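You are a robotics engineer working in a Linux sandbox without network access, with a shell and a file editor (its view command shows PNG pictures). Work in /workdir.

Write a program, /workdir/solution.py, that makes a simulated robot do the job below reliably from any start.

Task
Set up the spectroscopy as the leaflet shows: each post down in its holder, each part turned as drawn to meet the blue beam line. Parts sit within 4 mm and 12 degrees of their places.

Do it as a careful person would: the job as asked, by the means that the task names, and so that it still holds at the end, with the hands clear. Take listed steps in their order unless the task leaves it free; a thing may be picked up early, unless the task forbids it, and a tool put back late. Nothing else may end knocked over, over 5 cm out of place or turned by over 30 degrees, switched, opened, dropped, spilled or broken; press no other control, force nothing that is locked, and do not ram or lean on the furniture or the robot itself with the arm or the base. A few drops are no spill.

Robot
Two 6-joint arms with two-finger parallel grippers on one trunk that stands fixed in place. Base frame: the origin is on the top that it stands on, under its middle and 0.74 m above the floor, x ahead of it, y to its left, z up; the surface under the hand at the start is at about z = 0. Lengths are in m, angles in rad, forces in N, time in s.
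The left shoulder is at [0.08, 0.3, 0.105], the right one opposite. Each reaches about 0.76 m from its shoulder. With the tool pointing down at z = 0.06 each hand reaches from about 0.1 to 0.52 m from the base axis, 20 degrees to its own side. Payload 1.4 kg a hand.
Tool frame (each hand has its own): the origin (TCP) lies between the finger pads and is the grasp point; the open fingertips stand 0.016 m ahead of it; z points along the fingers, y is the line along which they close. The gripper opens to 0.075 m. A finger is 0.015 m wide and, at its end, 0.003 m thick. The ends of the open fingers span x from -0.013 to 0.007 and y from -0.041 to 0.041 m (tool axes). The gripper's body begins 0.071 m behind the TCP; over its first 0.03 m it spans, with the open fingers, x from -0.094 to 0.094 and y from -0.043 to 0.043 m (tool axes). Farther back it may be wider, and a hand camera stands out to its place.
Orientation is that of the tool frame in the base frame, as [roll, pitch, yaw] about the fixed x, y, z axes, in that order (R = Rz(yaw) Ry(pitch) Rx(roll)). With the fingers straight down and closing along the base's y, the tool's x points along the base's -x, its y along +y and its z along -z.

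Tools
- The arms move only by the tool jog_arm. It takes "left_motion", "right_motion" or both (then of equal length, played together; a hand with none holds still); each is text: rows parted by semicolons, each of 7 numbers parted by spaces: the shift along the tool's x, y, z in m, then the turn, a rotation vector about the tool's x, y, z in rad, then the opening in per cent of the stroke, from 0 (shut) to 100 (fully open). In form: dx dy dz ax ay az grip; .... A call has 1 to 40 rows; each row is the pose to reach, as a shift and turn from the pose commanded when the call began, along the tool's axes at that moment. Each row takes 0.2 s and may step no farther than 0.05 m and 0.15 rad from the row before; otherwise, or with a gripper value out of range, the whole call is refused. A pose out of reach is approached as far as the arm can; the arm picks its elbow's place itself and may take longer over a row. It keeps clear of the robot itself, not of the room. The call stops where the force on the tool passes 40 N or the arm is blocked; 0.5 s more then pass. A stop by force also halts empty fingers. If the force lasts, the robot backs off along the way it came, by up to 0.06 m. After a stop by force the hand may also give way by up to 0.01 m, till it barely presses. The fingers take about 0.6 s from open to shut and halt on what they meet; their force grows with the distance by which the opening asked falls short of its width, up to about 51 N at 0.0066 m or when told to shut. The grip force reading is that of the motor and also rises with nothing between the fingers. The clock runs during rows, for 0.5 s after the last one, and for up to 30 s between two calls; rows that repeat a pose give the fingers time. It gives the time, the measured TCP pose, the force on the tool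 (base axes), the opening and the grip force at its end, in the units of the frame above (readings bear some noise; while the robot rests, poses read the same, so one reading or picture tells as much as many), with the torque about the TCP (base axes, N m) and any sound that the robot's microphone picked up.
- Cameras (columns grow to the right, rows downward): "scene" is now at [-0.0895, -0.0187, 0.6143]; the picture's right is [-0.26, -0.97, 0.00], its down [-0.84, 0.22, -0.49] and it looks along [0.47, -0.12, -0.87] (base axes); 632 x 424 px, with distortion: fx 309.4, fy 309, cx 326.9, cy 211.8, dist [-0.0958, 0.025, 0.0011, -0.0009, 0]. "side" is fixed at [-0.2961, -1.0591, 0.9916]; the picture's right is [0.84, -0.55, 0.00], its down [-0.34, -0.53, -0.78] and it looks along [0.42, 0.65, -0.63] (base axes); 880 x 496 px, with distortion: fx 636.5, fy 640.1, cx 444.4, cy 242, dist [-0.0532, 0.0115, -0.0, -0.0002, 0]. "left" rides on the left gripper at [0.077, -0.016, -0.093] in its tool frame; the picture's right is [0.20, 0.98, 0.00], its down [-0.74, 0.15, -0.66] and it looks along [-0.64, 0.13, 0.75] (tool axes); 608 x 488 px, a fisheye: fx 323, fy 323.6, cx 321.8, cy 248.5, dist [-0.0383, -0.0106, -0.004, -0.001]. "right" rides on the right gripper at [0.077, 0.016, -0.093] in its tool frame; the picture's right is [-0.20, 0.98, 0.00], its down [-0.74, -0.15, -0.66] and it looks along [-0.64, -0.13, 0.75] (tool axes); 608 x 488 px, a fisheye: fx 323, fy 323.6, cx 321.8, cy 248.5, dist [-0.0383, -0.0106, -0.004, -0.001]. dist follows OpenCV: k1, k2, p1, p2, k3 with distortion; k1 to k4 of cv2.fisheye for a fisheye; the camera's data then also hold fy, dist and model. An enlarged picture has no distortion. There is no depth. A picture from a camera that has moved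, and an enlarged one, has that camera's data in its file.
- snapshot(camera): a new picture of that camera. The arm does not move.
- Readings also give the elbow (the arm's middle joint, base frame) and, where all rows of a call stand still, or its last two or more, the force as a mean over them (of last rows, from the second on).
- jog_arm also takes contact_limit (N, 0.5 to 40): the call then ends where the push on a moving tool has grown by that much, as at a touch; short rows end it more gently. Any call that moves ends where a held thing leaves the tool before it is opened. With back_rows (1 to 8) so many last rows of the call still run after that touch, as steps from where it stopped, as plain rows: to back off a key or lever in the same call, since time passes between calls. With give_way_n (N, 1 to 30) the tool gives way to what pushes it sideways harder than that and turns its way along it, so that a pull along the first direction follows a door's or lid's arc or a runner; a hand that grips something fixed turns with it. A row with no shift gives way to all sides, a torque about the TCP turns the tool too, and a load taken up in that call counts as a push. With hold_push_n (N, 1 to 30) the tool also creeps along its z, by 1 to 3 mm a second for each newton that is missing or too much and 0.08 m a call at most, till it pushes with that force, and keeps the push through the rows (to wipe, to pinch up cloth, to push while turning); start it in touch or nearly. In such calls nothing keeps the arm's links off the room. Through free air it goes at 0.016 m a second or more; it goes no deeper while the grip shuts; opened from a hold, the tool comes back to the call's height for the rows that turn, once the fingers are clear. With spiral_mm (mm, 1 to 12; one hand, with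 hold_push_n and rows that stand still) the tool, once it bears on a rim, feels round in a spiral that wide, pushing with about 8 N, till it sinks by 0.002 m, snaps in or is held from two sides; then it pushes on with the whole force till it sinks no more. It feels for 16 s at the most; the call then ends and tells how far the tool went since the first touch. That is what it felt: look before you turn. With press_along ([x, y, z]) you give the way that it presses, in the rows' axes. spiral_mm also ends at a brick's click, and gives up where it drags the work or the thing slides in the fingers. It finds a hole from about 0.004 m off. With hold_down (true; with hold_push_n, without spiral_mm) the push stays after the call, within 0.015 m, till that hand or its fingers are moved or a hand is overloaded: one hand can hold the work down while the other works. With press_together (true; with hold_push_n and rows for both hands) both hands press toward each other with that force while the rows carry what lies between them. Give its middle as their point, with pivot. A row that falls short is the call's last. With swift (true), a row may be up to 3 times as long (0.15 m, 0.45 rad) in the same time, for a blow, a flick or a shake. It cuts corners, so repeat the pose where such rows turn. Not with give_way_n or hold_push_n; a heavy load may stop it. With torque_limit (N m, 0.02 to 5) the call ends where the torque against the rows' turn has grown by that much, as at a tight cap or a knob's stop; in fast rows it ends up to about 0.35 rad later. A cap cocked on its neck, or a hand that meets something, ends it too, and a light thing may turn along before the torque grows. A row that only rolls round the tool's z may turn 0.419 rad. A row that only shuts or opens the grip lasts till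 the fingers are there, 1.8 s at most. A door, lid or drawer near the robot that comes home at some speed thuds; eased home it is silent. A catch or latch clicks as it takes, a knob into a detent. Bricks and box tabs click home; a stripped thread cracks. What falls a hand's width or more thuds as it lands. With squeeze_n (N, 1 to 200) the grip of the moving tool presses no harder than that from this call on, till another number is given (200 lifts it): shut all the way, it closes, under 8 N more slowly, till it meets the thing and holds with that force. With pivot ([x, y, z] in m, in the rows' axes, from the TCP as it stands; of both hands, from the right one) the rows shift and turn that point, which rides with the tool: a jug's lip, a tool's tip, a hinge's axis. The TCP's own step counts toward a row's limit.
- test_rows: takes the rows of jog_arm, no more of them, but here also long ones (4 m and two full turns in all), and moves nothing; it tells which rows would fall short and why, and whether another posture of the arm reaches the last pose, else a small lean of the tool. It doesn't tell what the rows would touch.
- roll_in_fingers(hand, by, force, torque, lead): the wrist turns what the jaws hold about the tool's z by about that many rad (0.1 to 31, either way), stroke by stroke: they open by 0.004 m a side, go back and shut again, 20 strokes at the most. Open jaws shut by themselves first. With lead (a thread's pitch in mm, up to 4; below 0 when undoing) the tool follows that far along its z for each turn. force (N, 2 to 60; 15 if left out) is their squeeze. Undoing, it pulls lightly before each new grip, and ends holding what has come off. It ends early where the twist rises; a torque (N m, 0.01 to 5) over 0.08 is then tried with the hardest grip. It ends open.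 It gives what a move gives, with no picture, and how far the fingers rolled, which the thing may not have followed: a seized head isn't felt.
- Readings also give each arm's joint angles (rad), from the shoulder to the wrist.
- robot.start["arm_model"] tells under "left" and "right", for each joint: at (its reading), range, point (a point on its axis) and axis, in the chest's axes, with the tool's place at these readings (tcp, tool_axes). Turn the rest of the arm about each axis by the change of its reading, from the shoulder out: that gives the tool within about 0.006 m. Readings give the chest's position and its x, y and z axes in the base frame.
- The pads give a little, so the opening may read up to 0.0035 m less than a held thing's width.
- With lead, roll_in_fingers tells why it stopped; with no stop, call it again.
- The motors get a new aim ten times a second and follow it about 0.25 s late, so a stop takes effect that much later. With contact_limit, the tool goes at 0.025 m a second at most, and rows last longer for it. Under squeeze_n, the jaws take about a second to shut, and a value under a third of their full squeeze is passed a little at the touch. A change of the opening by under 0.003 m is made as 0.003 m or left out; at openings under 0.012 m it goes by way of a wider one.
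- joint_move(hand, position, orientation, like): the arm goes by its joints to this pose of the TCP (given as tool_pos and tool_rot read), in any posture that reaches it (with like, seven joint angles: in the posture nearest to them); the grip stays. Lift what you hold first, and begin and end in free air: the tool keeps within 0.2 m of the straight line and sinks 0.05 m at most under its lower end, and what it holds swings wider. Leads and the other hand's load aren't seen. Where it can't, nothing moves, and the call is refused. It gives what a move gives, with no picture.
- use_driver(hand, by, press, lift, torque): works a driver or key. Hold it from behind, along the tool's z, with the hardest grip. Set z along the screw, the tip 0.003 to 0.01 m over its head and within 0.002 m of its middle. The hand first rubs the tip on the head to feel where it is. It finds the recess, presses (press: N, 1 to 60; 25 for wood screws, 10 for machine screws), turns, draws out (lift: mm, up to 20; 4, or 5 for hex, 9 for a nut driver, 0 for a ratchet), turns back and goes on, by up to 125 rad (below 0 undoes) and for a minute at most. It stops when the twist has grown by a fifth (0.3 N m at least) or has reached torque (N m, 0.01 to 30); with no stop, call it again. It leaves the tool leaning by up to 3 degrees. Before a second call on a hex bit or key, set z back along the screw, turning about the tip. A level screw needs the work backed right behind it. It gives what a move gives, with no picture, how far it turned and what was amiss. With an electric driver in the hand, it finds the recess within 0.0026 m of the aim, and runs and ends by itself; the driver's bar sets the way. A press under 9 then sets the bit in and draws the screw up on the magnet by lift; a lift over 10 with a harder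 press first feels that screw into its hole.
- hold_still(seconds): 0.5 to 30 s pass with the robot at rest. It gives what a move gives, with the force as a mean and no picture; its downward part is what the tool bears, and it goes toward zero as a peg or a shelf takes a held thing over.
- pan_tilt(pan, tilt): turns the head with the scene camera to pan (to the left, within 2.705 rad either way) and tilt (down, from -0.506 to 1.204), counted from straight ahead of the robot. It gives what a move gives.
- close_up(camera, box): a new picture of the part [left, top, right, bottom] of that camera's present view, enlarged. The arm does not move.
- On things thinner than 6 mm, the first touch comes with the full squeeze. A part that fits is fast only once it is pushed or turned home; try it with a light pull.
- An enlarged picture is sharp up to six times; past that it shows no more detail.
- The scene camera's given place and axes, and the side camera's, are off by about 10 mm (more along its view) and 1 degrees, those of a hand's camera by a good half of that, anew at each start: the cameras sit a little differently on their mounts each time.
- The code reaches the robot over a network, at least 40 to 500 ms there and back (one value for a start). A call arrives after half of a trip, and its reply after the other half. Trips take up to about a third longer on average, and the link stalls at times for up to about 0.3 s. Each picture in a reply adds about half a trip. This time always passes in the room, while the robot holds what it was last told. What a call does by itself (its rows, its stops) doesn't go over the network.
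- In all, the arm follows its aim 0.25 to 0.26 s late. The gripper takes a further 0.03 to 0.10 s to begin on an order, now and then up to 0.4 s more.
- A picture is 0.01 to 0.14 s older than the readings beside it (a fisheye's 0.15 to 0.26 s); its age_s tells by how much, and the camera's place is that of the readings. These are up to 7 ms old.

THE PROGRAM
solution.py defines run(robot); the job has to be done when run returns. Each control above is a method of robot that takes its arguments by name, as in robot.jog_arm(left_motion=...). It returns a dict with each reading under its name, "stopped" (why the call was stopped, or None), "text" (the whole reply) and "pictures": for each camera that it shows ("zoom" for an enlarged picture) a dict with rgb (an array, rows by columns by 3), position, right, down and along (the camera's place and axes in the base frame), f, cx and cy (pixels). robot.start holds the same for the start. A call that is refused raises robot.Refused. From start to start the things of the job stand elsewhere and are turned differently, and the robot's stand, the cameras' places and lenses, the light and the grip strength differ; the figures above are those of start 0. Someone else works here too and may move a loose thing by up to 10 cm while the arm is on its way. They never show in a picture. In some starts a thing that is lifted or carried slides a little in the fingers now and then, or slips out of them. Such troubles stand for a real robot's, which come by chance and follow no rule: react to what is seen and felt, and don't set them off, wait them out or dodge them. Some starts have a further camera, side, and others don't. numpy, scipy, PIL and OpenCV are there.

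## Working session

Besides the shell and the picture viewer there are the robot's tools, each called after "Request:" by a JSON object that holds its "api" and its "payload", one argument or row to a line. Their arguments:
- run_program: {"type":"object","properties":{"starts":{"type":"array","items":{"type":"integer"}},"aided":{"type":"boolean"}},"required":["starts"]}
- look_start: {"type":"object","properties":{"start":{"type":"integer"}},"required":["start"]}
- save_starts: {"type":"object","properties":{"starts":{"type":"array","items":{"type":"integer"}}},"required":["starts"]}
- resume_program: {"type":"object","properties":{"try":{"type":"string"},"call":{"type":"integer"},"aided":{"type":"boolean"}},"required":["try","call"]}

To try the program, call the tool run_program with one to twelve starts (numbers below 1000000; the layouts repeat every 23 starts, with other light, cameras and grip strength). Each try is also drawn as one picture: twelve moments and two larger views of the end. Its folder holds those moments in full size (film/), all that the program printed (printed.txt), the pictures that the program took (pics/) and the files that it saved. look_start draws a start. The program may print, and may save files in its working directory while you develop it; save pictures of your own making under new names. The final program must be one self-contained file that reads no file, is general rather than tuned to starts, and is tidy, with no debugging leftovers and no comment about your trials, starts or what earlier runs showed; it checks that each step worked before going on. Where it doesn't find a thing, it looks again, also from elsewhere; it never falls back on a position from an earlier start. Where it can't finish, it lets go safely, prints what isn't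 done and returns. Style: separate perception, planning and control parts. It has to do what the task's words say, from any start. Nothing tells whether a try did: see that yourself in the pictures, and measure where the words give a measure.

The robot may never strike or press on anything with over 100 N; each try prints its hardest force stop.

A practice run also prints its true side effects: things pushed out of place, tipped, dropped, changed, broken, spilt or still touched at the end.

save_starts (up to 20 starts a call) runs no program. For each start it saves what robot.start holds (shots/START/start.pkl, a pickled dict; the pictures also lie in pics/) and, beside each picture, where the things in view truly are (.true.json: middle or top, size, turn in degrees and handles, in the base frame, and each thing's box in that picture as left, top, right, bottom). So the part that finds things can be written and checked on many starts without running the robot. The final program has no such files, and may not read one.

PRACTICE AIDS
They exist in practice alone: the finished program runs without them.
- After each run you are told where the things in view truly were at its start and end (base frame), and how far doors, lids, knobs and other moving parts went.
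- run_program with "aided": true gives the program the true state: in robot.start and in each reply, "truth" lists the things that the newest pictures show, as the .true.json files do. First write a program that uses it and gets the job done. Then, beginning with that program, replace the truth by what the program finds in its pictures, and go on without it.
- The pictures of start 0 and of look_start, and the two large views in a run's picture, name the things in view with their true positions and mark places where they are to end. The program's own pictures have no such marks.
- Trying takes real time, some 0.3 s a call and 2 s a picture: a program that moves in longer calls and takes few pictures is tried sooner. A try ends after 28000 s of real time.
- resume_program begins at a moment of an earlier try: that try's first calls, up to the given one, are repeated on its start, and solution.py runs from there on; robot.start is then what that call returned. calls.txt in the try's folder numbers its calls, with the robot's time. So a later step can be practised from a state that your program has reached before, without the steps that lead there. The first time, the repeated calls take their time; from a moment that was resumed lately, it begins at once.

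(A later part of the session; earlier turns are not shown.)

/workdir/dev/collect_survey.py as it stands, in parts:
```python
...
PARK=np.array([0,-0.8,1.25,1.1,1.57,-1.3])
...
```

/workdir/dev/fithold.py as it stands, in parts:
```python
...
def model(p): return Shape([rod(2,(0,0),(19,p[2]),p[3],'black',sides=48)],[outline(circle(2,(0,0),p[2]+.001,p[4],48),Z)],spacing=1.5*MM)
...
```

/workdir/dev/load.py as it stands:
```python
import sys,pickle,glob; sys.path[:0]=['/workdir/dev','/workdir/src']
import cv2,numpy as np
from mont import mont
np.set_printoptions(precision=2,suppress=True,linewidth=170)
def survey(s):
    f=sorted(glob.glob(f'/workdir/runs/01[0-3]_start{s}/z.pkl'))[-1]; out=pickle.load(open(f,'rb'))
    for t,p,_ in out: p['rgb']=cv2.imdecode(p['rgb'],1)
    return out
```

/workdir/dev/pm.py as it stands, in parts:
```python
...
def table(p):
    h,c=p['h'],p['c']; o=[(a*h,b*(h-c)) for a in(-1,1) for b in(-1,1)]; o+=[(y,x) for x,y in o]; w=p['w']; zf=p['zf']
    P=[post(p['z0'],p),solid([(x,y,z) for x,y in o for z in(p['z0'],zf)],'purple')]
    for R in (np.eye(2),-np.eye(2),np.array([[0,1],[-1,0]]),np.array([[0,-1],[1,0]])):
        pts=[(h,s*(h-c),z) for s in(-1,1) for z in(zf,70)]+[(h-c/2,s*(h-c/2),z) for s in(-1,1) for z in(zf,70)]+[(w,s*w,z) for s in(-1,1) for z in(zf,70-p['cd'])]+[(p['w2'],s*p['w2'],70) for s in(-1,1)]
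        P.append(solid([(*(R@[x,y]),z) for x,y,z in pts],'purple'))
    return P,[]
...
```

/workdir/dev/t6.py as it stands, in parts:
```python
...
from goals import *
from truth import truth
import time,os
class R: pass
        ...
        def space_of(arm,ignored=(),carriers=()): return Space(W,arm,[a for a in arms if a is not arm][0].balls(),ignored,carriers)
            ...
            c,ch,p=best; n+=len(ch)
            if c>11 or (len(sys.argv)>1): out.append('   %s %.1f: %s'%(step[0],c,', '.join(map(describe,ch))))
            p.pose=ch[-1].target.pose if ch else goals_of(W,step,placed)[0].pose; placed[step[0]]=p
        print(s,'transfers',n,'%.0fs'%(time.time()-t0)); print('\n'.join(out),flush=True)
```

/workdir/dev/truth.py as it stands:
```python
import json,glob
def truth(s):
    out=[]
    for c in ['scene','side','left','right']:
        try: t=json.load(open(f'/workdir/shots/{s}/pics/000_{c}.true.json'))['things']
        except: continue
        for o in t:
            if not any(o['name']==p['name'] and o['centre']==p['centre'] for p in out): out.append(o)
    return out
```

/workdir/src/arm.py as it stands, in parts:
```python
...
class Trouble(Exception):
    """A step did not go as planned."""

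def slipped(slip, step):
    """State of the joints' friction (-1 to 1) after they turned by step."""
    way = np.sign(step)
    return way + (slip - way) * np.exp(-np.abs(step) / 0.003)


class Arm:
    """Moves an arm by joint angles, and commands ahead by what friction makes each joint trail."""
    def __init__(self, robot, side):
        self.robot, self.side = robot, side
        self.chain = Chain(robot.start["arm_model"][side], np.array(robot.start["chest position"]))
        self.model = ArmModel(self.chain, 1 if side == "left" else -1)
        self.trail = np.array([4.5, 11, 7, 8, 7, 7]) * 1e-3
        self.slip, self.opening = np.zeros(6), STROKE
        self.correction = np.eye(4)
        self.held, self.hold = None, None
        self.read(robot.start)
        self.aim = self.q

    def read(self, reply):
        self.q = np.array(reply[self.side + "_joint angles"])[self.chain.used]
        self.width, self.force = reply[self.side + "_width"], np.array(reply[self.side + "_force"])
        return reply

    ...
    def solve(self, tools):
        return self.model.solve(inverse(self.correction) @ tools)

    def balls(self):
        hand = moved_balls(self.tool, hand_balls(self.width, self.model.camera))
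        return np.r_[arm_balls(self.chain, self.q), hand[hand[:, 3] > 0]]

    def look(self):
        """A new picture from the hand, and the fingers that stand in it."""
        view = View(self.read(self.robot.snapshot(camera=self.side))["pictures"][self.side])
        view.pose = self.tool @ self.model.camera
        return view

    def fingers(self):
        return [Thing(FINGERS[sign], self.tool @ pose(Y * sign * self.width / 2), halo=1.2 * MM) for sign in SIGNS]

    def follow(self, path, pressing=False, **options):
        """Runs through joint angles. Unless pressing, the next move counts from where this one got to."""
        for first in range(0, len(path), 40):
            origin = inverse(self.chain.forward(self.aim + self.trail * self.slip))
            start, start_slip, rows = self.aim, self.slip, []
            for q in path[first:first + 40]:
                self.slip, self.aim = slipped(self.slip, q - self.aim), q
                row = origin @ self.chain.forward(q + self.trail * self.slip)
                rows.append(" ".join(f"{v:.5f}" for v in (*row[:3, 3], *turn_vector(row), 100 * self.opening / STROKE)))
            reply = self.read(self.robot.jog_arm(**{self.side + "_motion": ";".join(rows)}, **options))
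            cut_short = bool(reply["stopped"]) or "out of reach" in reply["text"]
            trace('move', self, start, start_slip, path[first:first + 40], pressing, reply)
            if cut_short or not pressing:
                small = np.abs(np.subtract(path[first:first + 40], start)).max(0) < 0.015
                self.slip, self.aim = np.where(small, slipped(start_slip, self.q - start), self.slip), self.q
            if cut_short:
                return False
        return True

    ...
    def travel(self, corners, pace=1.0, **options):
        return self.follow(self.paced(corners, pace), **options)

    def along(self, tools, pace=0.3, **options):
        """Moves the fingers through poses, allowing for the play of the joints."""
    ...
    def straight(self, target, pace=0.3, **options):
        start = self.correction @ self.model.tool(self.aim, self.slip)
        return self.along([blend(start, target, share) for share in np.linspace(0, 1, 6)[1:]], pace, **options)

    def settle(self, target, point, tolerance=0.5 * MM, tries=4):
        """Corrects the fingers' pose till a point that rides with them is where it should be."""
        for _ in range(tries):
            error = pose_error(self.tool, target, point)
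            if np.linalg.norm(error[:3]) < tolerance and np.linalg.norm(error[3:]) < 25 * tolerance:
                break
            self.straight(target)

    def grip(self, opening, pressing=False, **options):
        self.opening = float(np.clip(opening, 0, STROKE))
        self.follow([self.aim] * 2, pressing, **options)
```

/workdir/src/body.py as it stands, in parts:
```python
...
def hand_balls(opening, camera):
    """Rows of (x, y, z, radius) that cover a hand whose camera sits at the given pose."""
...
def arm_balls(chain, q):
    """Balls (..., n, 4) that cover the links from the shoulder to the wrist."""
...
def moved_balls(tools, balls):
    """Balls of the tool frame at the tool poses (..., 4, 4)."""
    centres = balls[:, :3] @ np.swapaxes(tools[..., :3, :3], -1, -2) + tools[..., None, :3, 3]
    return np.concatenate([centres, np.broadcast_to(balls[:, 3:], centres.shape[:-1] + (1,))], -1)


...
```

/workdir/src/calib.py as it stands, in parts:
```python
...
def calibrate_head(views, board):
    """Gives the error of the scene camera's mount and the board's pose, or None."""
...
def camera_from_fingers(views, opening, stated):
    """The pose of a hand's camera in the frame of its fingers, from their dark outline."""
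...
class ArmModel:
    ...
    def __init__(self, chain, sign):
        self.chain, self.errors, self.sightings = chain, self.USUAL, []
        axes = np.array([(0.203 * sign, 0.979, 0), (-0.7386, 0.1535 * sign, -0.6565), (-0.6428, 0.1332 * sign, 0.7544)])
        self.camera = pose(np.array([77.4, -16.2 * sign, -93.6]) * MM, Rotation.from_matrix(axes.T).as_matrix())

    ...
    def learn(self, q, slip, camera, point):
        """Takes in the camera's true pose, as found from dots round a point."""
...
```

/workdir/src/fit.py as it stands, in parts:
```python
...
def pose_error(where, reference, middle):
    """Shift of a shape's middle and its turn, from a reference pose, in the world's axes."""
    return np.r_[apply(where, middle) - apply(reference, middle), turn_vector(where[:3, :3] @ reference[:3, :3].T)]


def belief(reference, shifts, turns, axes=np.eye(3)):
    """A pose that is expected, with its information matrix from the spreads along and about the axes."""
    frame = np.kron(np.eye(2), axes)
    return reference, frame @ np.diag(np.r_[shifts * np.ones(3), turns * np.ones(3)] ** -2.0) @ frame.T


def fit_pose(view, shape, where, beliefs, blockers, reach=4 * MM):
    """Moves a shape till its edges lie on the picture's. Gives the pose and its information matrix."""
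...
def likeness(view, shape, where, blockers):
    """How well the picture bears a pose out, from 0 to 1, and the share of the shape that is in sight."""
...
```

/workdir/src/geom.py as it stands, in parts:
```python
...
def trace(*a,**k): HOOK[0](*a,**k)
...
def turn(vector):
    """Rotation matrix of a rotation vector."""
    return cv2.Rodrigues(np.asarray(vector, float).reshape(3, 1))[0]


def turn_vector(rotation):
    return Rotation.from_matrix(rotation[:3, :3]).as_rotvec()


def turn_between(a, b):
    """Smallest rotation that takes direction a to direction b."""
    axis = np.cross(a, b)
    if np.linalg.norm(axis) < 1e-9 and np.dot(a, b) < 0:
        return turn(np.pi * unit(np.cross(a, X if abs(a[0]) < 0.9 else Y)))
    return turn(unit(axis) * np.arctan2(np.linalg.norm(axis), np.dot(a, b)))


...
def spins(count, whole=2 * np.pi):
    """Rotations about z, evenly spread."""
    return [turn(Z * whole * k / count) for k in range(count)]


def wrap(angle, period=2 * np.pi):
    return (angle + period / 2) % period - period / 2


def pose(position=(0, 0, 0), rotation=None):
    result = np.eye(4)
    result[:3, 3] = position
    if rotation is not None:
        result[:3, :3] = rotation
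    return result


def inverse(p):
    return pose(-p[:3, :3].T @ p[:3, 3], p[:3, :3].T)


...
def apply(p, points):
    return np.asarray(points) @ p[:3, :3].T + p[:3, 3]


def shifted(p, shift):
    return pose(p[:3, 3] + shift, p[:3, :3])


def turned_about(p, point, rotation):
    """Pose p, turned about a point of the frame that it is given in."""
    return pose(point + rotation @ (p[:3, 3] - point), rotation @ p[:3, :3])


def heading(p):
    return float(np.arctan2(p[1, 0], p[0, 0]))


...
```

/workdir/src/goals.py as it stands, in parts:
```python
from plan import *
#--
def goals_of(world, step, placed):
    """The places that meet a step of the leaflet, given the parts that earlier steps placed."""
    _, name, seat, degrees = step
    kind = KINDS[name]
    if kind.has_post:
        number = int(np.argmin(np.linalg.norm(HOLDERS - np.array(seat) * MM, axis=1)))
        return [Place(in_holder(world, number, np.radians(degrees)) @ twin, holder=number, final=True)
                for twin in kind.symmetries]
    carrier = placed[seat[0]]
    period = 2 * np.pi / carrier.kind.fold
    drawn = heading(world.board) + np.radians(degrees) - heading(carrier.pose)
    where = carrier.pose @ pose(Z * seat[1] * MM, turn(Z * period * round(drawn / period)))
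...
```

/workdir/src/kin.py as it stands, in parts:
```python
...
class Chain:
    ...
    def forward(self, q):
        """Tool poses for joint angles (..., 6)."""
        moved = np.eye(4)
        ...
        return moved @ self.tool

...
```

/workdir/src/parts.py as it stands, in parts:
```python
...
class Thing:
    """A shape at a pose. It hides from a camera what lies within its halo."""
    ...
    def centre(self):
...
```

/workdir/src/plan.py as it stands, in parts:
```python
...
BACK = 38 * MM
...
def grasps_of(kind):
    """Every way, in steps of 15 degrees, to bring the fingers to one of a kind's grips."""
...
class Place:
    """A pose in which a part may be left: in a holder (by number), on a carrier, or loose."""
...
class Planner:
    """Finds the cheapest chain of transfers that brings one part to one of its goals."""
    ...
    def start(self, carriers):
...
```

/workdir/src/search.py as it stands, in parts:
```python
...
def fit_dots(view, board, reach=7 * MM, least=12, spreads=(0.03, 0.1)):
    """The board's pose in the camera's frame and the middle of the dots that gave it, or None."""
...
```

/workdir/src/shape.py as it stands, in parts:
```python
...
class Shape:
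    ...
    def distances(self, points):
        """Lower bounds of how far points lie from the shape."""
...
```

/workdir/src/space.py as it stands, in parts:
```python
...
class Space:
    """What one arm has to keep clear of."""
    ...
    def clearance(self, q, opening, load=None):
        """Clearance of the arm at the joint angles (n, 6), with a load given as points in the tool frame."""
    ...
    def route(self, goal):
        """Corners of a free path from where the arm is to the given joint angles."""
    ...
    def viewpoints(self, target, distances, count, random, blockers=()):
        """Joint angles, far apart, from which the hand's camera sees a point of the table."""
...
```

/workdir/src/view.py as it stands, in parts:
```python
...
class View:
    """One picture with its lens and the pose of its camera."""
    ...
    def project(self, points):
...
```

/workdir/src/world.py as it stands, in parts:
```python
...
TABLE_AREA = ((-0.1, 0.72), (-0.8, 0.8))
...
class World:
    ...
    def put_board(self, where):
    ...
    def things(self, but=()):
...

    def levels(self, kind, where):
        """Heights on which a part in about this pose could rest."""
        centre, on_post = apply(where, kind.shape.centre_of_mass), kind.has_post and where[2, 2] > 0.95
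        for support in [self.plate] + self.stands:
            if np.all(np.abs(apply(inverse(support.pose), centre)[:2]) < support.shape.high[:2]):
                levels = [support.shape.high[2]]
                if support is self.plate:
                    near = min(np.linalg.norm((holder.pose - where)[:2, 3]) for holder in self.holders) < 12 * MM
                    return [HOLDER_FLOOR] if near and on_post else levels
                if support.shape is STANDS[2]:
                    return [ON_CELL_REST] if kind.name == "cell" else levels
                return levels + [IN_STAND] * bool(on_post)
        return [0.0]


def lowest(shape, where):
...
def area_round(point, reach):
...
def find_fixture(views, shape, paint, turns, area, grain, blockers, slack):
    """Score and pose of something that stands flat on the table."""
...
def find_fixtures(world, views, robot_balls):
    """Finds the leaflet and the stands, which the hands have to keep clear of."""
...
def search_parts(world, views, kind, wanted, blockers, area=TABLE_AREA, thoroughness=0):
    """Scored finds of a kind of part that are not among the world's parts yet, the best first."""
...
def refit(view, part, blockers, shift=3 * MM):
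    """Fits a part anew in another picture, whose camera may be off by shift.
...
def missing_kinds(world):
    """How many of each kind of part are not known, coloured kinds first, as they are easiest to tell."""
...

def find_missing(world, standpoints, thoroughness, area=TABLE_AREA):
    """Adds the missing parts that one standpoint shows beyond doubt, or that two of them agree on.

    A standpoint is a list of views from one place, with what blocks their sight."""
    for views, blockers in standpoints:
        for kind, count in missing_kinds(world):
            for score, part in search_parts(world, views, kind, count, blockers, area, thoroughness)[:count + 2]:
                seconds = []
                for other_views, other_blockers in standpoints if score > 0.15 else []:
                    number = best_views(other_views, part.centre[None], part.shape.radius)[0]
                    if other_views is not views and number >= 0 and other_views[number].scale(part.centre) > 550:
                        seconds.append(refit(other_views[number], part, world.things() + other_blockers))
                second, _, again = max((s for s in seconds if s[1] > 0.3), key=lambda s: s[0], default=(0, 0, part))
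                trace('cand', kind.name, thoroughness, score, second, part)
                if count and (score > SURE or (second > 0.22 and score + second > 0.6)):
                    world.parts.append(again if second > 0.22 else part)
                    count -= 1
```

```bash
cd /workdir/dev; export OMP_NUM_THREADS=1 OPENBLAS_NUM_THREADS=1; cat > why.py <<'E'
from goals import *
def nm(W,t):
    return t.kind.name if t.kind else 'plate' if t is W.plate else 'holder' if t in W.holders else 'stand' if t in W.stands else 'leaflet' if t in W.leaflet else 'foot'
def culprit(W,sp,q,opening):
    all_=sp.things; sp.things=[]; base=sp.clearance(q,opening).min(); out=[(base,'bounds/table/self')]
    for t in all_:
        sp.things=[t]; c=sp.clearance(q,opening).min()
        if c<base-1e-6: out.append((c,nm(W,t)))
    sp.things=all_; return ' '.join('%s %.0f'%(n,c*1e3) for c,n in sorted(out)[:2])
def why(W,arms,space_of,p,place,top=3):
    rows=[]
    for a in arms:
        sp=space_of(a,[p],place.carriers)
        for g in grasps_of(p.kind):
            T=place.pose@g.tool; q,m=a.model.solve(np.array([T,T@pose(-Z*BACK),shifted(T,Z*place.lift)]))
            if m.min()>-0.15 and T[2,2]<-0.07:
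                c=sp.clearance(q,g.opening); rows.append((min(c.min()/.003,1+(m.min()-.03)/.03),a,g,T,q,m,c,sp))
    for _,a,g,T,q,m,c,sp in sorted(rows,key=lambda r:-r[0])[:top]: print('      ',a.side,int(g.width*1e3),T[:3,2],'m',m,'c',(c*1e3).round(),culprit(W,sp,q,g.opening))
E
python3 - <<'E'
s=open('t6.py').read()
s=s.replace("if c>11 or (len(sys.argv)>1): out","if not ch:\n                print('  ',s,step[0],p.centre); why(W,arms,space_of,p,Place(p.pose,carriers=[x for x in W.stands if x.shape is STANDS[2]]),2)\n                P=Planner(W,arms,space_of,p,{})\n                if np.isfinite(P.start(()).lifted).any():\n                    for g in goals_of(W,step,placed): print('     goal'); why(W,arms,space_of,p,g,1)\n            elif c>float(os.environ.get('SHOW',99)): out")
s=s.replace("from truth import truth","from truth import truth\nfrom why import why").replace("; print('\\n'.join(out),flush=True)","; out and print('\\n'.join(out),flush=True)")
open('t6.py','w').write(s)
E
python3 t6.py 0 1 2 4 5 6 7 > /tmp/p0.txt 2>&1 & python3 t6.py 9 14 15 16 18 19 > /tmp/p1.txt 2>&1; wait; cat /tmp/p0.txt /tmp/p1.txt
```

```text
   0 iris [ 0.14 -0.32  0.05]
       right 12 [ 0.02  0.71 -0.71] m [0.24 0.09 0.09] c [ 3. 12.  2.] foot 2 bounds/table/self 25
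       right 12 [ 0.03  0.87 -0.5 ] m [0.19 0.05 0.06] c [ 2. 16.  4.] bounds/table/self 2
0 transfers 15 15s
   1 waveplate [0.56 0.32 0.05]
       left 42 [ 0.7   0.11 -0.71] m [1.25 1.2  1.16] c [ 1. 20.  5.] leaflet 1 bounds/table/self 25
       left 42 [ 0.86  0.14 -0.5 ] m [0.98 0.89 1.05] c [ 1. 22.  4.] leaflet 1 stand 6
1 transfers 13 7s
   2 cell [ 0.18 -0.25  0.01]
       left 25 [-0.42 -0.57 -0.71] m [0.65 0.68 0.56] c [ 2. 10. 13.] bounds/table/self 2
       right 25 [-0.15 -0.21 -0.97] m [0.49 0.32 0.35] c [-2. 17.  8.] foot -2 bounds/table/self 5
2 transfers 17 10s
   4 cell [ 0.53 -0.03  0.01]
       right 25 [ 0.15  0.48 -0.87] m [0.51 0.51 0.4 ] c [ 3. 25. 25.] bounds/table/self 3
       right 25 [ 0.22  0.67 -0.71] m [0.91 0.95 0.84] c [ 2. 21. 25.] bounds/table/self 2
     goal
       left 25 [ 0.  0. -1.] m [0.24 0.09 0.12] c [20. 25. 25.] cradle 20 bounds/table/self 25
     goal
       left 25 [ 0.  0. -1.] m [0.24 0.09 0.12] c [20. 25. 25.] cradle 20 bounds/table/self 25
4 transfers 14 8s
   5 cell [ 0.26 -0.21  0.02]
       right 25 [-0.02  0.5  -0.87] m [0.57 0.51 0.57] c [ 6. 25. 25.] stand 6 bounds/table/self 25
       right 25 [-0.02  0.71 -0.71] m [0.58 0.48 0.56] c [ 6. 25. 25.] stand 6 bounds/table/self 19
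5 transfers 14 8s
   6 cube [ 0.44 -0.32  0.01]
       right 20 [ 0.17  0.2  -0.97] m [0.03 0.06 0.03] c [-3. 16. 10.] stand -3 plate 8
       right 20 [ 0.32  0.38 -0.87] m [0.9  0.75 0.78] c [-2. 10. -5.] mirror -5 stand 3
6 transfers 16 7s
   7 cradle [0.6  0.6  0.04]
7 transfers 16 25s
   9 cube [ 0.47 -0.22  0.01]
       right 20 [-0.15  0.21 -0.97] m [0.03 0.01 0.03] c [1. 6. 3.] mirror 1 bounds/table/self 12
       right 20 [ 0.15 -0.21 -0.97] m [0.56 0.42 0.45] c [0. 6. 6.] mirror 0 bounds/table/self 12
   9 cell [ 0.56 -0.44  0.01]
       right 25 [ 0.44 -0.34 -0.83] m [-0.05 -0.03 -0.05] c [-7.  0. -1.] stand -7 bounds/table/self -6
       right 25 [ 0.37 -0.11 -0.92] m [-0.11 -0.1  -0.11] c [-6. -1. -1.] bounds/table/self -6
9 transfers 15 10s
14 transfers 15 5s
   15 cell [ 0.3  -0.22  0.02]
       right 25 [ 0.31  0.64 -0.71] m [0.46 0.54 0.55] c [ 6. 18. 25.] stand 6 iris 18
       right 25 [ 0.22  0.45 -0.87] m [0.61 0.69 0.7 ] c [ 6. 25. 25.] stand 6 bounds/table/self 21
15 transfers 16 15s
16 transfers 16 8s
   18 jacket [ 0.14 -0.23  0.02]
       right 35 [-0.59  0.39 -0.71] m [0.33 0.17 0.19] c [22. 25. 20.] foot 20 bounds/table/self 25
       right 35 [-0.42  0.27 -0.87] m [0.39 0.23 0.24] c [16. 25. 16.] foot 16 bounds/table/self 25
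     goal
       left 35 [ 0.  0. -1.] m [ 0.15 -0.02  0.02] c [25. 25. 25.] bounds/table/self 25
     goal
       left 35 [ 0.  0. -1.] m [ 0.15 -0.02  0.02] c [25. 25. 25.] bounds/table/self 25
18 transfers 14 5s
   19 jacket [ 0.57 -0.29  0.02]
       right 53 [ 0.59  0.4  -0.71] m [1.07 1.05 1.07] c [-4. 18.  3.] leaflet -4 stand 4
       right 53 [ 0.21  0.14 -0.97] m [0.28 0.17 0.08] c [ -5. -10. -10.] leaflet -10 bounds/table/self 13
19 transfers 16 8s
```

```bash
cd /workdir
python3 - <<'E'
s=open('src/world.py').read()
s=s.replace("def find_missing(world, standpoints, thoroughness, area=TABLE_AREA):","def find_missing(world, searched, standpoints, thoroughness, area=TABLE_AREA):")
s=s.replace("    for views, blockers in standpoints:\n        for kind","    for views, blockers in searched:\n        for kind")
open('src/world.py','w').write(s)
s=open('src/arm.py').read()
s=s.replace("self.held, self.hold = None, None","self.held = self.hold = self.grasp = None")
s=s.replace('"""A new picture from the hand, and the fingers that stand in it."""','"""A new picture from the hand."""')
open('src/arm.py','w').write(s)
E
cat > src/scout.py <<'E'
from goals import *
#--
# ======================================================================
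# Control: moving about, and looking
# ======================================================================

HEAD_SWEEP = ((0.0, 0.0), (0.5, 0.32), (0.9, 0.64), (-0.5, -0.32), (-0.9, -0.64))
ABOVE_ALL = 0.135
SEEN = 0.22


class Scout:
    """Takes the arms and the head round to build up and correct the picture of the table."""

    def __init__(self, robot):
        self.robot, self.head_error = robot, np.eye(4)
        self.arms = [Arm(robot, side) for side in ("left", "right")]
        self.world = World([arm.chain.base for arm in self.arms])
        self.random = np.random.default_rng(1)

    def other(self, arm):
        return self.arms[self.arms[0] is arm]

    def space(self, arm, ignored=(), carriers=(), floor=None):
        parked = self.other(arm)
        return Space(self.world, arm, parked.balls(PARK), ignored, carriers, floor)

    def go(self, arm, q, carriers=(), floor=None):
        """Takes an arm to the joint angles by a free path, with the other arm out of the way."""
        if q is not PARK:
            self.park(self.other(arm))
        for _ in range(3):
            if arm.travel(self.space(arm, carriers=carriers, floor=floor).route(q)):
                arm.correction = np.eye(4)
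                return
            arm.check_hold()
        raise Trouble("the arm was stopped on its way")

    def park(self, arm):
        if np.abs(arm.q - PARK).max() > 0.15:
            self.go(arm, PARK)

    def head_picture(self, points=None):
        """The scene camera's whole view, or the part of it that shows the points, enlarged."""
        if points is None:
            view = self.head_view = View(self.robot.snapshot(camera="scene")["pictures"]["scene"])
        else:
            pixels, size = self.head_view.project(points), np.array(self.head_view.size)
            half = size * np.clip((np.ptp(pixels, axis=0) / size).max(), 1 / 6, 0.99) / 2
            middle = np.clip((pixels.min(0) + pixels.max(0)) / 2, half, size - half)
            box = [int(value) for value in np.r_[middle - half, middle + half]]
            view = View(self.robot.close_up(camera="scene", box=box)["pictures"]["zoom"])
        view.pose = view.stated @ self.head_error
        return view

    def head_standpoint(self, area=TABLE_AREA):
        """Whole and enlarged views of an area from the head, with the robot's own parts that block them."""
        for arm in self.arms:
            self.park(arm)
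        views, corners = [], np.array([(a * 0.13, b * 0.19, z) for a in SIGNS for b in SIGNS for z in (0, 0.1)])
        for pan, y in HEAD_SWEEP:
            if area[1][0] - 0.16 < y < area[1][1] + 0.16:
                self.robot.pan_tilt(pan=pan, tilt=1.0)
                views.append(self.head_picture())
                views += [self.head_picture(corners + (x, y, 0)) for x in (0.12, 0.34, 0.56)
                          if area[0][0] - 0.12 < x < area[0][1] + 0.12]
        return views, [np.concatenate([POLE_BALLS[:9]] + [arm.balls() for arm in self.arms])]

    def hand_standpoint(self, arm, view):
        return [view], arm.fingers() + [np.r_[POLE_BALLS, self.other(arm).balls(), arm_balls(arm.chain, arm.q)[:12]]]

    def find_board(self, views, blockers, area=((0.1, 0.52), (-0.48, 0.48))):
        score, board = find_fixture(views, BOARD, "black", spins(60), area, 9 * MM, blockers, 0.02)
        if score < 0.25:
            raise Trouble("the breadboard was not found")
        return board

    def survey(self):
        """Finds the board, calibrates the cameras and the arms on it, and finds everything else."""
        for arm in self.arms:
            for corners in ([arm.q - np.eye(6)[1] * 0.5, PARK], [PARK], [PARK]):
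                if arm.travel(corners):
                    break
        head = views, blockers = self.head_standpoint()
        calibration = calibrate_head(views, self.find_board(views[::4], blockers))
        if calibration is None:
            raise Trouble("the breadboard's dots were not found")
        self.head_error, board = calibration
        self.world.put_board(board)
        find_fixtures(self.world, views, blockers[0])
        find_missing(self.world, [head], [head], 0)
        standpoints = [head]
        for arm in sorted(self.arms, key=lambda arm: -np.linalg.norm(arm.chain.base - board[:3, 3])):
            standpoints += self.calibrate(arm)
        self.search(standpoints)
        self.world.trodden = [part.centre[:2] for part in self.world.parts]

    def calibrate(self, arm):
        """Looks at the board from several postures to learn the errors of an arm and its camera."""
        world, shots = self.world, []
        for _ in range(3):
            postures = self.space(arm, floor=ABOVE_ALL).viewpoints(world.board[:3, 3], (0.22, 0.32), 6, self.random)
            while postures:
                self.go(arm, postures.pop(np.argmin(np.abs(np.array(postures) - arm.q).max(1))), floor=ABOVE_ALL)
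                arm.follow([arm.aim])
                shots.append((arm.look(), arm.q, arm.slip))
            arm.model.camera = camera_from_fingers([shot[0] for shot in shots], arm.width, arm.model.stated_camera)
            arm.model.sightings = []
            for view, q, slip in shots:
                view.pose = arm.model.tool(q, slip) @ arm.model.camera
                turns = [world.board[:3, :3] @ turn(Z * angle) for angle in np.arange(-0.15, 0.16, 0.05)]
                score, seen = find_fixture([view], BOARD, "black", turns, area_round(world.board[:3, 3], 0.055),
                                           8 * MM, arm.fingers(q), 0.06)
                fit = fit_dots(view, seen) if score > 0.15 else None
                trace('calshot', score, fit)
                if fit:
                    arm.model.learn(q, slip, world.board @ inverse(fit[0]), apply(world.board, fit[1]))
            if len(arm.model.sightings) >= 4:
                break
        else:
            raise Trouble(f"the {arm.side} arm could not be calibrated")
        trace('calibrated', arm)
        for view, q, slip in shots:
            view.pose = arm.model.tool(q, slip) @ arm.model.camera
        return [([view], arm.fingers(q) + [np.r_[POLE_BALLS, self.other(arm).balls(PARK)]]) for view, q, _ in shots]

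    def search(self, standpoints, near=None):
        """Looks for the missing parts, from more and more places and in more and more ways."""
        world = self.world
        spots = [(arm, arm.chain.base + (x, out * np.sign(arm.chain.base[1]), 0.03))
                 for arm in sorted(self.arms, key=lambda arm: -np.abs(arm.q - PARK).max())
                 for x, out in ((0.12, 0.0), (0.1, 0.2), (0.45, 0.15), (0.48, -0.15))]
        if near is not None:
            spots = [(min(self.arms, key=lambda arm: np.linalg.norm(arm.chain.base - near)), near)] + spots
        for thoroughness in (0, 1):
            find_missing(world, standpoints[:1], standpoints, thoroughness)
        for arm, spot in spots:
            if not missing_kinds(world):
                break
            for q in self.space(arm, floor=ABOVE_ALL).viewpoints(spot, (0.2, 0.3), 2, self.random):
                self.go(arm, q, floor=ABOVE_ALL)
                standpoints.append(self.hand_standpoint(arm, arm.look()))
            for thoroughness in (0, 1):
                find_missing(world, standpoints[-2:], standpoints, thoroughness, area_round(spot, 0.2))
        find_missing(world, standpoints[:1] + standpoints[:0:-2], standpoints, 2)
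        trace('world', self, standpoints)

    def look(self, arm, point, learning=False):
        """A picture from the hand. Dots of the board near the point correct the hand's pose."""
        view, board = arm.look(), self.world.board
        if np.linalg.norm((point - board[:3, 3])[:2]) < 0.2:
            fit = fit_dots(view, board, 6 * MM, 5, (3 * MM, 0.004))
            if fit:
                camera = board @ inverse(fit[0])
                if learning:
                    arm.model.learn(arm.q, arm.slip, camera, apply(board, fit[1]))
                trace('dots', arm, camera, point)
                arm.correction = camera @ inverse(arm.model.tool(arm.q, arm.slip) @ arm.model.camera)
                view.pose = camera
            view.on_board = bool(fit)
        return view

    def update(self, arm, view, part, shift):
        """Fits a part anew in a picture from the hand; failing that, seeks it nearby. Gives its score."""
        world = self.world
        blockers = self.hand_standpoint(arm, view)[1] + ([arm.held] if arm.held else [])
        score, in_sight, again = refit(view, part, world.things(but=[part, arm.held]) + blockers, shift)
        if score < 0.4:
            world.parts.remove(part)
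            for thoroughness in (0, 1):
                finds = search_parts(world, [view], part.kind, 1, blockers, area_round(part.centre, 0.12), thoroughness)
                if finds and finds[0][0] > max(1.2 * score, 0.3):
                    score, again = finds[0]
                if score > 0.3:
                    break
            world.parts.append(part)
        trace('update', view, part, again, score, in_sight)
        if score > SEEN:
            part.pose, part.information = again.pose, again.information
        return score
E
cat > src/hands.py <<'E'
from scout import *
#--
# ======================================================================
# Control: picking up and putting down
# ======================================================================

BORE = HOLDER_TOP - HOLDER_FLOOR
ENGAGING = {"cube": 5 * MM, "cell": 10 * MM, "jacket": 11 * MM}


class Lost(Trouble):
    """A part is not where it was thought to be."""


class Hands:
    def __init__(self, scout):
        self.scout, self.world = scout, scout.world

    def pick(self, arm, part, grasp, place):
        """Closes the fingers on a part, steering by the hand's camera."""
        scout, planned = self.scout, part.pose
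        above = arm.model.solve(part.pose @ grasp.tool @ pose(-Z * BACK))[0]
        space = scout.space(arm)
        lookouts = np.array([lift(above, height) for height in (0.04, 0.02) for lift in (space.hoisted, space.raised)]
                            + [above])
        arm.opening = grasp.opening
        room = np.minimum(space.clearance(lookouts, grasp.opening), 18 * MM)
        scout.go(arm, lookouts[np.argmax(room)])
        for shift, back in ((4 * MM, BACK), (1.5 * MM, 0.0)):
            arm.follow([arm.aim])
            if scout.update(arm, scout.look(arm, part.centre), part, shift) < SEEN:
                raise Lost(f"the {part.kind.name} is not where it was")
            distance, angle = gap(nearest_twin(part, planned) @ grasp.tool, planned @ grasp.tool)
            if distance > 15 * MM or angle > 0.2:
                raise Trouble(f"the {part.kind.name} lies differently than planned for")
            part.pose = nearest_twin(part, planned)
            target = part.pose @ grasp.tool
            if back:
                q = arm.solve(np.array([target, target @ pose(-Z * back)]))[0]
                if scout.space(arm, [part], place.carriers).clearance(q, grasp.opening).min() < 1 * MM:
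                    raise Trouble(f"no room for the fingers at the {part.kind.name}")
                arm.straight(target @ pose(-Z * back), 0.5)
        for back in (20 * MM, 0.0):
            if not arm.straight(target @ pose(-Z * back)):
                raise Trouble("the hand met something")
            arm.settle(target @ pose(-Z * back), PAD, 1.0 * MM, 2)
        before = inverse(arm.tool) @ part.pose
        arm.grip(0.0, squeeze_n=part.kind.squeeze)
        arm.wait_for_fingers()
        trace('closed', arm, part, grasp, target)
        if not -5.5 * MM < arm.width - grasp.width < 5.5 * MM:
            self.let_go(arm, grasp)
            raise Trouble(f"the fingers did not close on the {part.kind.name} as they should")
        arm.held, arm.grasp, arm.hold, arm.hold_width = part, grasp, squared(before, grasp), arm.width
        arm.hold_information = belief(arm.hold, np.array([1.2, 0.5, 1.2]) * MM, (0.012, 0.015, 0.012))[1]

    def lift(self, arm, place):
        if not arm.straight(shifted(arm.tool, Z * place.lift)):
            arm.check_hold()
            raise Trouble("the part did not come up")
        arm.check_hold()

    def check_in_hand(self, arm, view):
        """Measures how the part sits in the fingers, in which it may have slid."""
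        part, tool = arm.held, arm.tool
        blockers = self.world.things(but=[part]) + arm.fingers()
        frame, expected = np.kron(np.eye(2), tool[:3, :3]), tool @ arm.hold
        steady = (expected, frame @ arm.hold_information @ frame.T)
        where = fit_pose(view, part.shape, expected, [steady], blockers, 3 * MM)[0]
        score = first = likeness(view, part.shape, where, blockers)[0]
        sliding = belief(expected, np.array([8, 1, 8]) * MM, (0.03, 0.3, 0.03), tool[:3, :3])
        starts = [expected]
        if score < 0.45:
            starts += [shifted(turned_about(expected, apply(tool, PAD), turn(tool[:3, 1] * angle)), -Z * drop)
                       for angle in (-0.4, -0.2, 0, 0.2, 0.4) for drop in (0, 8 * MM)]
        for start in starts:
            slid = fit_pose(view, part.shape, start, [sliding], blockers, 6 * MM)[0]
            slid_score = 0.9 * likeness(view, part.shape, slid, blockers)[0]
            if slid_score > score:
                score, where = slid_score, slid
        trace('inhand', arm, view, where, first, score)
        if score > 0.15:
            arm.hold = inverse(tool) @ where
        part.pose = tool @ arm.hold
        return score

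    def watch(self, arm, place, learning=False):
        """Looks at the held part and at where it goes. Gives the pose that it should end in."""
        arm.check_hold()
        view = self.scout.look(arm, place.pose[:3, 3], learning)
        self.check_in_hand(arm, view)
        if place.carriers and place.final:
            carrier = place.carriers[0]
            on_carrier = inverse(carrier.pose) @ place.pose
            blockers = self.world.things(but=[carrier]) + arm.fingers()
            score, in_sight, again = refit(view, carrier, blockers, 0.7 * MM)
            trace('update', view, carrier, again, score, in_sight)
            if score > SEEN:
                carrier.pose = again.pose
                place.pose = carrier.pose @ on_carrier
        return place.pose

    def put(self, arm, place):
        """Takes the held part to a place, lowers it into it and lets go."""
        part, scout = arm.held, self.scout
        engaging = BORE if place.holder is not None else ENGAGING[part.kind.name] if place.final else 0.0
        foot = np.zeros(3) if place.holder is not None else part.shape.middle

        def tool_at(height):
            return shifted(place.pose, Z * height) @ inverse(arm.hold)

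        q, margin = arm.model.solve(tool_at(place.lift))
        if margin < 0:
            raise Trouble("the place is out of reach with the part as it is held")
        scout.go(arm, q, place.carriers)
        arm.follow([arm.aim])
        self.watch(arm, place, learning=True)
        for _ in range(3):
            arm.straight(tool_at(engaging + 5 * MM))
            arm.settle(tool_at(engaging + 4 * MM), apply(arm.hold, foot))
            self.watch(arm, place)
            error = pose_error(part.pose, shifted(place.pose, Z * (engaging + 4 * MM)), foot)
            if np.linalg.norm(error[:2]) < 2.0 * MM and np.linalg.norm(error[3:]) < 0.03:
                break
        arm.settle(tool_at(engaging + 1.5 * MM), apply(arm.hold, foot), 0.4 * MM)
        for height in [engaging - 12 * MM] * (engaging > 20 * MM) + [-2.5 * MM]:
            arm.straight(tool_at(height), 0.2, pressing=True)
            error = pose_error(arm.tool @ arm.hold, place.pose, foot)
            trace('down', arm, height, error)
            if error[2] > max(height, 0) + 6 * MM and error[2] > engaging - 8 * MM:
                arm.straight(tool_at(place.lift))
                raise Trouble(f"the {part.kind.name} did not go in")
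        part.pose, part.information = place.pose, belief(place.pose, np.array([0.7, 0.7, 2]) * MM, (0.015, 0.015, 0.05))[1]
        self.let_go(arm, arm.grasp)

    def swing(self, arm, place, angle):
        """Turns the held part where it stands in its holder, and lets go."""
        part, axis = arm.held, place.pose[:3, 3]
        angle += wrap(heading(place.pose) - heading(arm.tool @ arm.hold) - angle)
        turns = np.linspace(0, angle, int(abs(angle) / 0.15) + 2)[1:]
        if not arm.along([turned_about(arm.tool, axis, turn(Z * a)) for a in turns], 0.6, pressing=True):
            arm.check_hold()
        part.pose = turned_about(arm.tool @ arm.hold, axis, turn(Z * 0))
        part.information = belief(part.pose, 1.5 * MM, (0.015, 0.015, 0.05))[1]
        self.let_go(arm, arm.grasp)

    def let_go(self, arm, grasp):
        arm.held = None
        arm.grip(grasp.opening - 4 * MM)
        arm.wait_for_fingers()
        arm.straight(arm.tool @ pose(-Z * BACK))

    def carry_out(self, part, transfer):
        arm = transfer.arm
        if arm.held is None:
            self.pick(arm, part, transfer.grasp, transfer.source)
            if transfer.swing is None:
                self.lift(arm, transfer.source)
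                self.check_in_hand(arm, self.scout.look(arm, part.centre))
        if transfer.swing is None:
            self.put(arm, transfer.target)
        else:
            self.swing(arm, transfer.target, transfer.swing)
        arm.follow([arm.aim])
        if self.scout.update(arm, self.scout.look(arm, part.centre), part, 1.5 * MM) < SEEN:
            raise Lost(f"the {part.kind.name} is not where it was put")


def nearest_twin(part, wanted):
    """Among the poses that look the same as a part's, the one nearest to a wanted pose."""
    where = min((part.pose @ twin for twin in part.kind.symmetries), key=lambda p: gap(p, wanted)[1])
    if part.kind.name == "cell":
        roll = turn_vector(inverse(where) @ wanted)[0]
        where = where @ turned_about(np.eye(4), part.shape.middle, turn(X * roll))
    return where


def squared(hold, grasp):
    """A part's pose in the tool frame, once the closing fingers have centred and aligned it."""
    pad = apply(hold @ grasp.tool, PAD)
    hold = turned_about(hold, pad, turn_between((hold @ grasp.tool)[:3, 1], Y))
    return shifted(hold, -Y * pad[1])
E
cat > src/job.py <<'E'
from hands import *
#--
# ======================================================================
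# The job
# ======================================================================

def misfit(part, goals):
    """How far a part is from the nearest goal, as a share of what is accepted."""
    shares = []
    for goal in goals:
        error = pose_error(nearest_twin(part, goal.pose), goal.pose, part.shape.middle)
        shares.append(np.max(np.r_[np.linalg.norm(error[:2]), abs(error[2]), np.linalg.norm(error[3:5]), abs(error[5])]
                             / (2.8 * MM, 2.5 * MM, 0.09, 0.09)))
    return min(shares)


class Job:
    def __init__(self, robot):
        self.scout = Scout(robot)
        self.world, self.arms, self.hands = self.scout.world, self.scout.arms, Hands(self.scout)
        self.placed, self.shunned = {}, {}

    def plan(self, step):
        """The part to take for a step, and its next transfer."""
        held = [arm.held for arm in self.arms if arm.held]
        parts = held or [part for part in self.world.parts if part.kind.name == step[1] and part not in self.placed.values()]
        best = (np.inf, [], None)
        for effort in (1, 2):
            for part in parts:
                planner = Planner(self.world, self.arms, self.scout.space, part, self.shunned)
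                cost, chain = planner.plan(goals_of(self.world, step, self.placed), self.world.under(part), effort)
                best = min(best, (cost, chain, part), key=lambda plan: plan[0])
            if best[0] < 13:
                break
        trace('plan', step, best)
        return best[2], best[1]

    def do_step(self, step):
        for _ in range(10):
            for part in self.world.parts:
                if part.kind.name == step[1] and all(arm.held is not part for arm in self.arms) \
                        and misfit(part, goals_of(self.world, step, self.placed)) < 1:
                    self.placed[step[0]] = part
                    return True
            part, chain = self.plan(step)
            if not chain:
                return False
            try:
                self.hands.carry_out(part, chain[0])
            except Lost as trouble:
                print(trouble)
                self.world.parts.remove(part)
                self.scout.search([self.scout.head_standpoint()], part.centre)
            except Trouble as trouble:
                print(trouble)
                key = chain[0].arm, chain[0].grasp
                self.shunned[key] = self.shunned.get(key, 0) + 1.5
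        return False


def run(robot):
    job = Job(robot)
    job.scout.survey()
    for step in STEPS:
        if isinstance(step[2][0], str) and step[2][0] not in job.placed or step[0]=='jacket' and 'cell' not in job.placed: continue
        print(step[0], job.do_step(step))
    for arm in job.arms:
        job.scout.park(arm)
E
python3 - <<'E'
s=open('src/arm.py').read()
s=s.replace('''def slipped(''','''class Lost(Trouble):
    """A part is not where it was thought to be."""


def slipped(''')
s=s.replace("self.held = self.hold = self.grasp = None","self.held = self.grasp = self.hold = self.hold_width = self.hold_information = None")
i=s.index("    def balls(self)"); j=s.index("    def look(")
s=s[:i]+'''    def balls(self, q=None):
        """Balls that cover the arm and its hand, as it stands or at other joint angles."""
        q = self.q if q is None else q
        hand = moved_balls(self.model.tool(q), hand_balls(self.width, self.model.camera))
        return np.r_[arm_balls(self.chain, q), hand[hand[:, 3] > 0]]

'''+s[j:]
i=s.index("    def fingers(self)"); j=s.index("    def follow(")
s=s[:i]+'''    def fingers(self, q=None):
        tool = self.tool if q is None else self.model.tool(q)
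        return [Thing(FINGERS[sign], tool @ pose(Y * sign * self.width / 2), halo=1.2 * MM) for sign in SIGNS]

'''+s[j:]
s+='''
    def wait_for_fingers(self):
        for _ in range(5):
            width = self.width
            self.follow([self.aim])
            if abs(self.width - width) < 0.4 * MM:
                break

    def check_hold(self):
        if self.held and self.width < min(self.hold_width - 6 * MM, 0.5 * self.hold_width):
            name, self.held.pose, self.held = self.held.kind.name, self.tool @ self.hold, None
            raise Lost(f"the {name} slipped out of the fingers")
'''
open('src/arm.py','w').write(s)
s=open('src/hands.py').read()
i=s.index("class Lost"); j=s.index("class Hands"); s=s[:i]+s[j:]; open('src/hands.py','w').write(s)
s=open('src/calib.py').read()
s=s.replace("        self.camera = pose(np.array([77.4, -16.2 * sign, -93.6]) * MM, Rotation.from_matrix(axes.T).as_matrix())","        place = np.array([77.4, -16.2 * sign, -93.6]) * MM\n        self.camera = self.stated_camera = pose(place, Rotation.from_matrix(axes.T).as_matrix())")
open('src/calib.py','w').write(s)
s=open('src/world.py').read()
s=s.replace('''    def levels(self''','''    def under(self, part):
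        """The things that a part lies on or in."""
        foot = part.centre * (1, 1, 0) + Z * lowest(part.shape, part.pose)
        return [thing for thing in self.things(but=[part])
                if thing.shape.distances(apply(inverse(thing.pose), foot[None]))[0] < 4 * MM and thing.centre[2] < part.centre[2]]

    def levels(self''')
open('src/world.py','w').write(s)
E
cat > dev/tracer.py <<'E'
"""dev logging behind the trace() hook; the log goes to log.txt in the run's folder"""
import time,pickle
from job import *
np.set_printoptions(precision=1,suppress=True,linewidth=200)
T0=time.time(); F=open('log.txt','w'); N=[0]; CLOCK=[0]; MOVES=[]
def log(*a): print('[%4.0f %4.0f]'%(time.time()-T0,CLOCK[0]),*a,file=F,flush=True)
def e6(e): return '%s %s'%(e[:3]*1e3,np.degrees(e[3:]))
def shot(view,things,tag,extra=None):
    N[0]+=1; name='v%03d_%s'%(N[0],tag.replace(' ',''))
    p=view.__dict__; pickle.dump(({k:(cv2.imencode('.png',p[k])[1] if k=='rgb' else p[k]) for k in('rgb','size','focal','centre','lens','dist','stated','pose')},[(k,w) for k,w in things],extra),open(name+'.pkl','wb')); return name
def dump_world(s,name):
    W=s.world; pickle.dump(dict(board=W.board,stands=[(STANDS.index(t.shape),t.pose) for t in W.stands],leaflet=[t.pose for t in W.leaflet],parts=[(p.kind.name,p.pose) for p in W.parts],models=[(a.model.errors,a.model.camera) for a in s.arms]),open(name,'wb'))
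def hook(tag,*a):
    if tag=='move':
        arm,start,s0,path,pressing,r=a; CLOCK[0]=r.get('time',0); want=arm.chain.forward(path[-1]); e=pose_error(arm.chain.forward(arm.q),want,np.zeros(3))
        MOVES.append((arm.side,start,s0,np.array(path),pressing,arm.q.copy(),arm.held is not None,arm.force,arm.width,arm.trail.copy()))
        bad=r['stopped'] or 'out of reach' in r['text']
        log('   mv',arm.side[0],len(path),'d %.1f'%(gap(arm.chain.forward(start),want)[0]*1e3),'err',e6(e),'F',arm.force,'w %.1f'%(arm.width*1e3),'P' if pressing else '',('!! %s | %s'%(r['stopped'],[l for l in r['text'].split('\n') if 'reach' in l or 'stop' in l.lower()])) if bad else '',[l for l in r['text'].split('\n') if 'sound' in l.lower() or 'heard' in l] or '')
    elif tag=='cand': log('  cand',a[0],a[1],'%.2f %.2f'%a[2:4],a[4].centre*1e3)
    elif tag=='calshot': log('  calshot %.2f'%a[0],a[1] is not None)
    elif tag=='calibrated':
        m=a[0].model; log('calibrated',a[0].side,m.errors*1e3,(m.camera-m.stated_camera)[:3,3]*1e3)
        for q,s,c,p in m.sightings: log('    res',e6(pose_error(m.tool(q,s)@m.camera,c,p)))
    elif tag=='world':
        s=a[0]; dump_world(s,'world%d.pkl'%N[0]); log('world',len(s.world.stands),len(s.world.leaflet),[(k.name,c) for k,c in missing_kinds(s.world)])
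        for p in s.world.parts: log('    ',p.kind.name,p.centre*1e3,p.pose[2,:3],round(np.degrees(heading(p.pose))))
    elif tag=='dots': arm,cam,point=a; log('  dots',e6(pose_error(cam,arm.tool@arm.model.camera,apply(inverse(cam),point))))
    elif tag=='update':
        v,p,g,sc,ins=a; log('  update',p.kind.name,'%.2f sight %.2f'%(sc,ins),e6(pose_error(g.pose,p.pose,p.shape.middle)),'at',g.centre*1e3,shot(v,[(p.kind.name,g.pose)],p.kind.name))
    elif tag=='closed': arm,p,g,t=a; log(' closed',p.kind.name,'width %.1f of %.1f'%(arm.width*1e3,g.width*1e3),e6(pose_error(arm.tool,t,PAD)))
    elif tag=='inhand':
        arm,v,w,f,sc=a; log('  inhand %.2f %.2f'%(f,sc),e6(pose_error(inverse(arm.tool)@w,arm.hold,arm.held.shape.middle)),shot(v,[(arm.held.kind.name,w)],'held',(arm.tool,arm.width,arm.hold)))
    elif tag=='down': log(' down to %.1f'%(a[1]*1e3),e6(a[2]),'F',a[0].force)
    elif tag=='plan':
        from t6 import describe
        log('PLAN',a[0][0],'%.1f'%a[1][0],', '.join(map(describe,a[1][1])))
    else: log(tag,*a)
HOOK[0]=hook
def finish(): pickle.dump(MOVES,open('moves.pkl','wb'))
E
cat > solution.py <<'E'
import os; os.environ['OMP_NUM_THREADS']=os.environ['OPENBLAS_NUM_THREADS']='1'
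import sys; sys.path[:0]=['/workdir/dev','/workdir/src']
import tracer, job, builtins
def run(robot):
    job.print=lambda *a:(builtins.print(*a),tracer.log('PRINT',*a))
    try: job.run(robot)
    finally: tracer.finish()
E
export OMP_NUM_THREADS=1; cd /tmp; python3 -c "
import sys; sys.path[:0]=['/workdir']; import solution"
```

```text
(no output)
```

Request:
{"api": "run_program", "payload": {
  "starts": [3]
}}

```text
start 3: the program crashed; ended at 51 s after 31 calls; force stops 0; side effects: none; picture: runs/012_start3/film.png
truly, at the start (base frame, m): spectroscopy breadboard middle [0.258, -0.031, 0.028], turned -6.0 degrees; cell cradle middle [0.172, 0.367, 0.036], turned -36.0 degrees; red mirror middle [0.379, 0.365, 0.022], turned 34.0 degrees; cube table middle [0.293, 0.381, 0.035], turned -61.0 degrees; red mirror middle [0.53, -0.429, 0.022], turned 168.0 degrees; green detector middle [0.29, -0.22, 0.053], turned 104.0 degrees; blue collimator middle [0.174, 0.22, 0.046], turned -40.0 degrees; gold waveplate middle [0.476, 0.109, 0.048], turned -93.0 degrees; black iris middle [0.478, -0.114, 0.051], turned -149.0 degrees; red mirror middle [0.512, -0.332, 0.022], turned 58.0 degrees; polarising cube middle [0.44, -0.455, 0.01], turned -107.0 degrees; vapour cell middle [0.201, -0.367, 0.013], turned 31.0 degrees; heater jacket middle [0.401, -0.219, 0.016], turned -3.0 degrees; optics stand middle [0.408, -0.317, 0.013], turned -90.0 degrees; optics stand middle [0.375, 0.235, 0.013], turned -90.0 degrees; cell rest middle [0.29, -0.325, 0.007], turned -90.0 degrees
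truly, at the end (base frame, m): spectroscopy breadboard middle [0.258, -0.031, 0.028], turned -6.0 degrees; cell cradle middle [0.172, 0.367, 0.036], turned -36.0 degrees; red mirror middle [0.379, 0.365, 0.022], turned 34.0 degrees; cube table middle [0.293, 0.381, 0.035], turned -61.0 degrees; red mirror middle [0.53, -0.429, 0.022], turned 168.0 degrees; green detector middle [0.29, -0.22, 0.053], turned 104.0 degrees; blue collimator middle [0.174, 0.22, 0.046], turned -40.0 degrees; gold waveplate middle [0.476, 0.109, 0.048], turned -93.0 degrees; black iris middle [0.478, -0.114, 0.051], turned -149.0 degrees; red mirror middle [0.512, -0.332, 0.022], turned 58.0 degrees; polarising cube middle [0.44, -0.455, 0.01], turned -107.0 degrees; vapour cell middle [0.201, -0.367, 0.013], turned 31.0 degrees; heater jacket middle [0.401, -0.219, 0.016], turned -3.0 degrees; cell rest middle [0.29, -0.325, 0.007], turned -90.0 degrees; optics stand middle [0.408, -0.317, 0.013], turned -90.0 degrees; spectroscopy leaflet middle [0.624, -0.04, 0.133], turned -90.0 degrees
Traceback (most recent call last):
  File "solution.py", line 6, in run
    try: job.run(robot)
         ~~~~~~~^^^^^^^
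  File "/workdir/src/job.py", line 63, in run
    job.scout.survey()
    ~~~~~~~~~~~~~~~~^^
  File "/workdir/src/scout.py", line 94, in survey
    standpoints += self.calibrate(arm)
                   ~~~~~~~~~~~~~~^^^^^
  File "/workdir/src/scout.py", line 106, in calibrate
    shots.append((arm.look(), arm.q, arm.slip))
                  ~~~~~~~~^^
  File "/workdir/src/arm.py", line 56, in look
    view = View(self.read(self.robot.snapshot(camera=self.side))["pictures"][self.side])
                ~~~~~~~~~^^^^^^^^^^^^^^^^^^^^^^^^^^^^^^^^^^^^^^^
  File "/workdir/src/arm.py", line 36, in read
    self.q = np.array(reply[self.side + "_joint angles"])[self.chain.used]
                      ~~~~~^^^^^^^^^^^^^^^^^^^^^^^^^^^^^
KeyError: 'left_joint angles'
```

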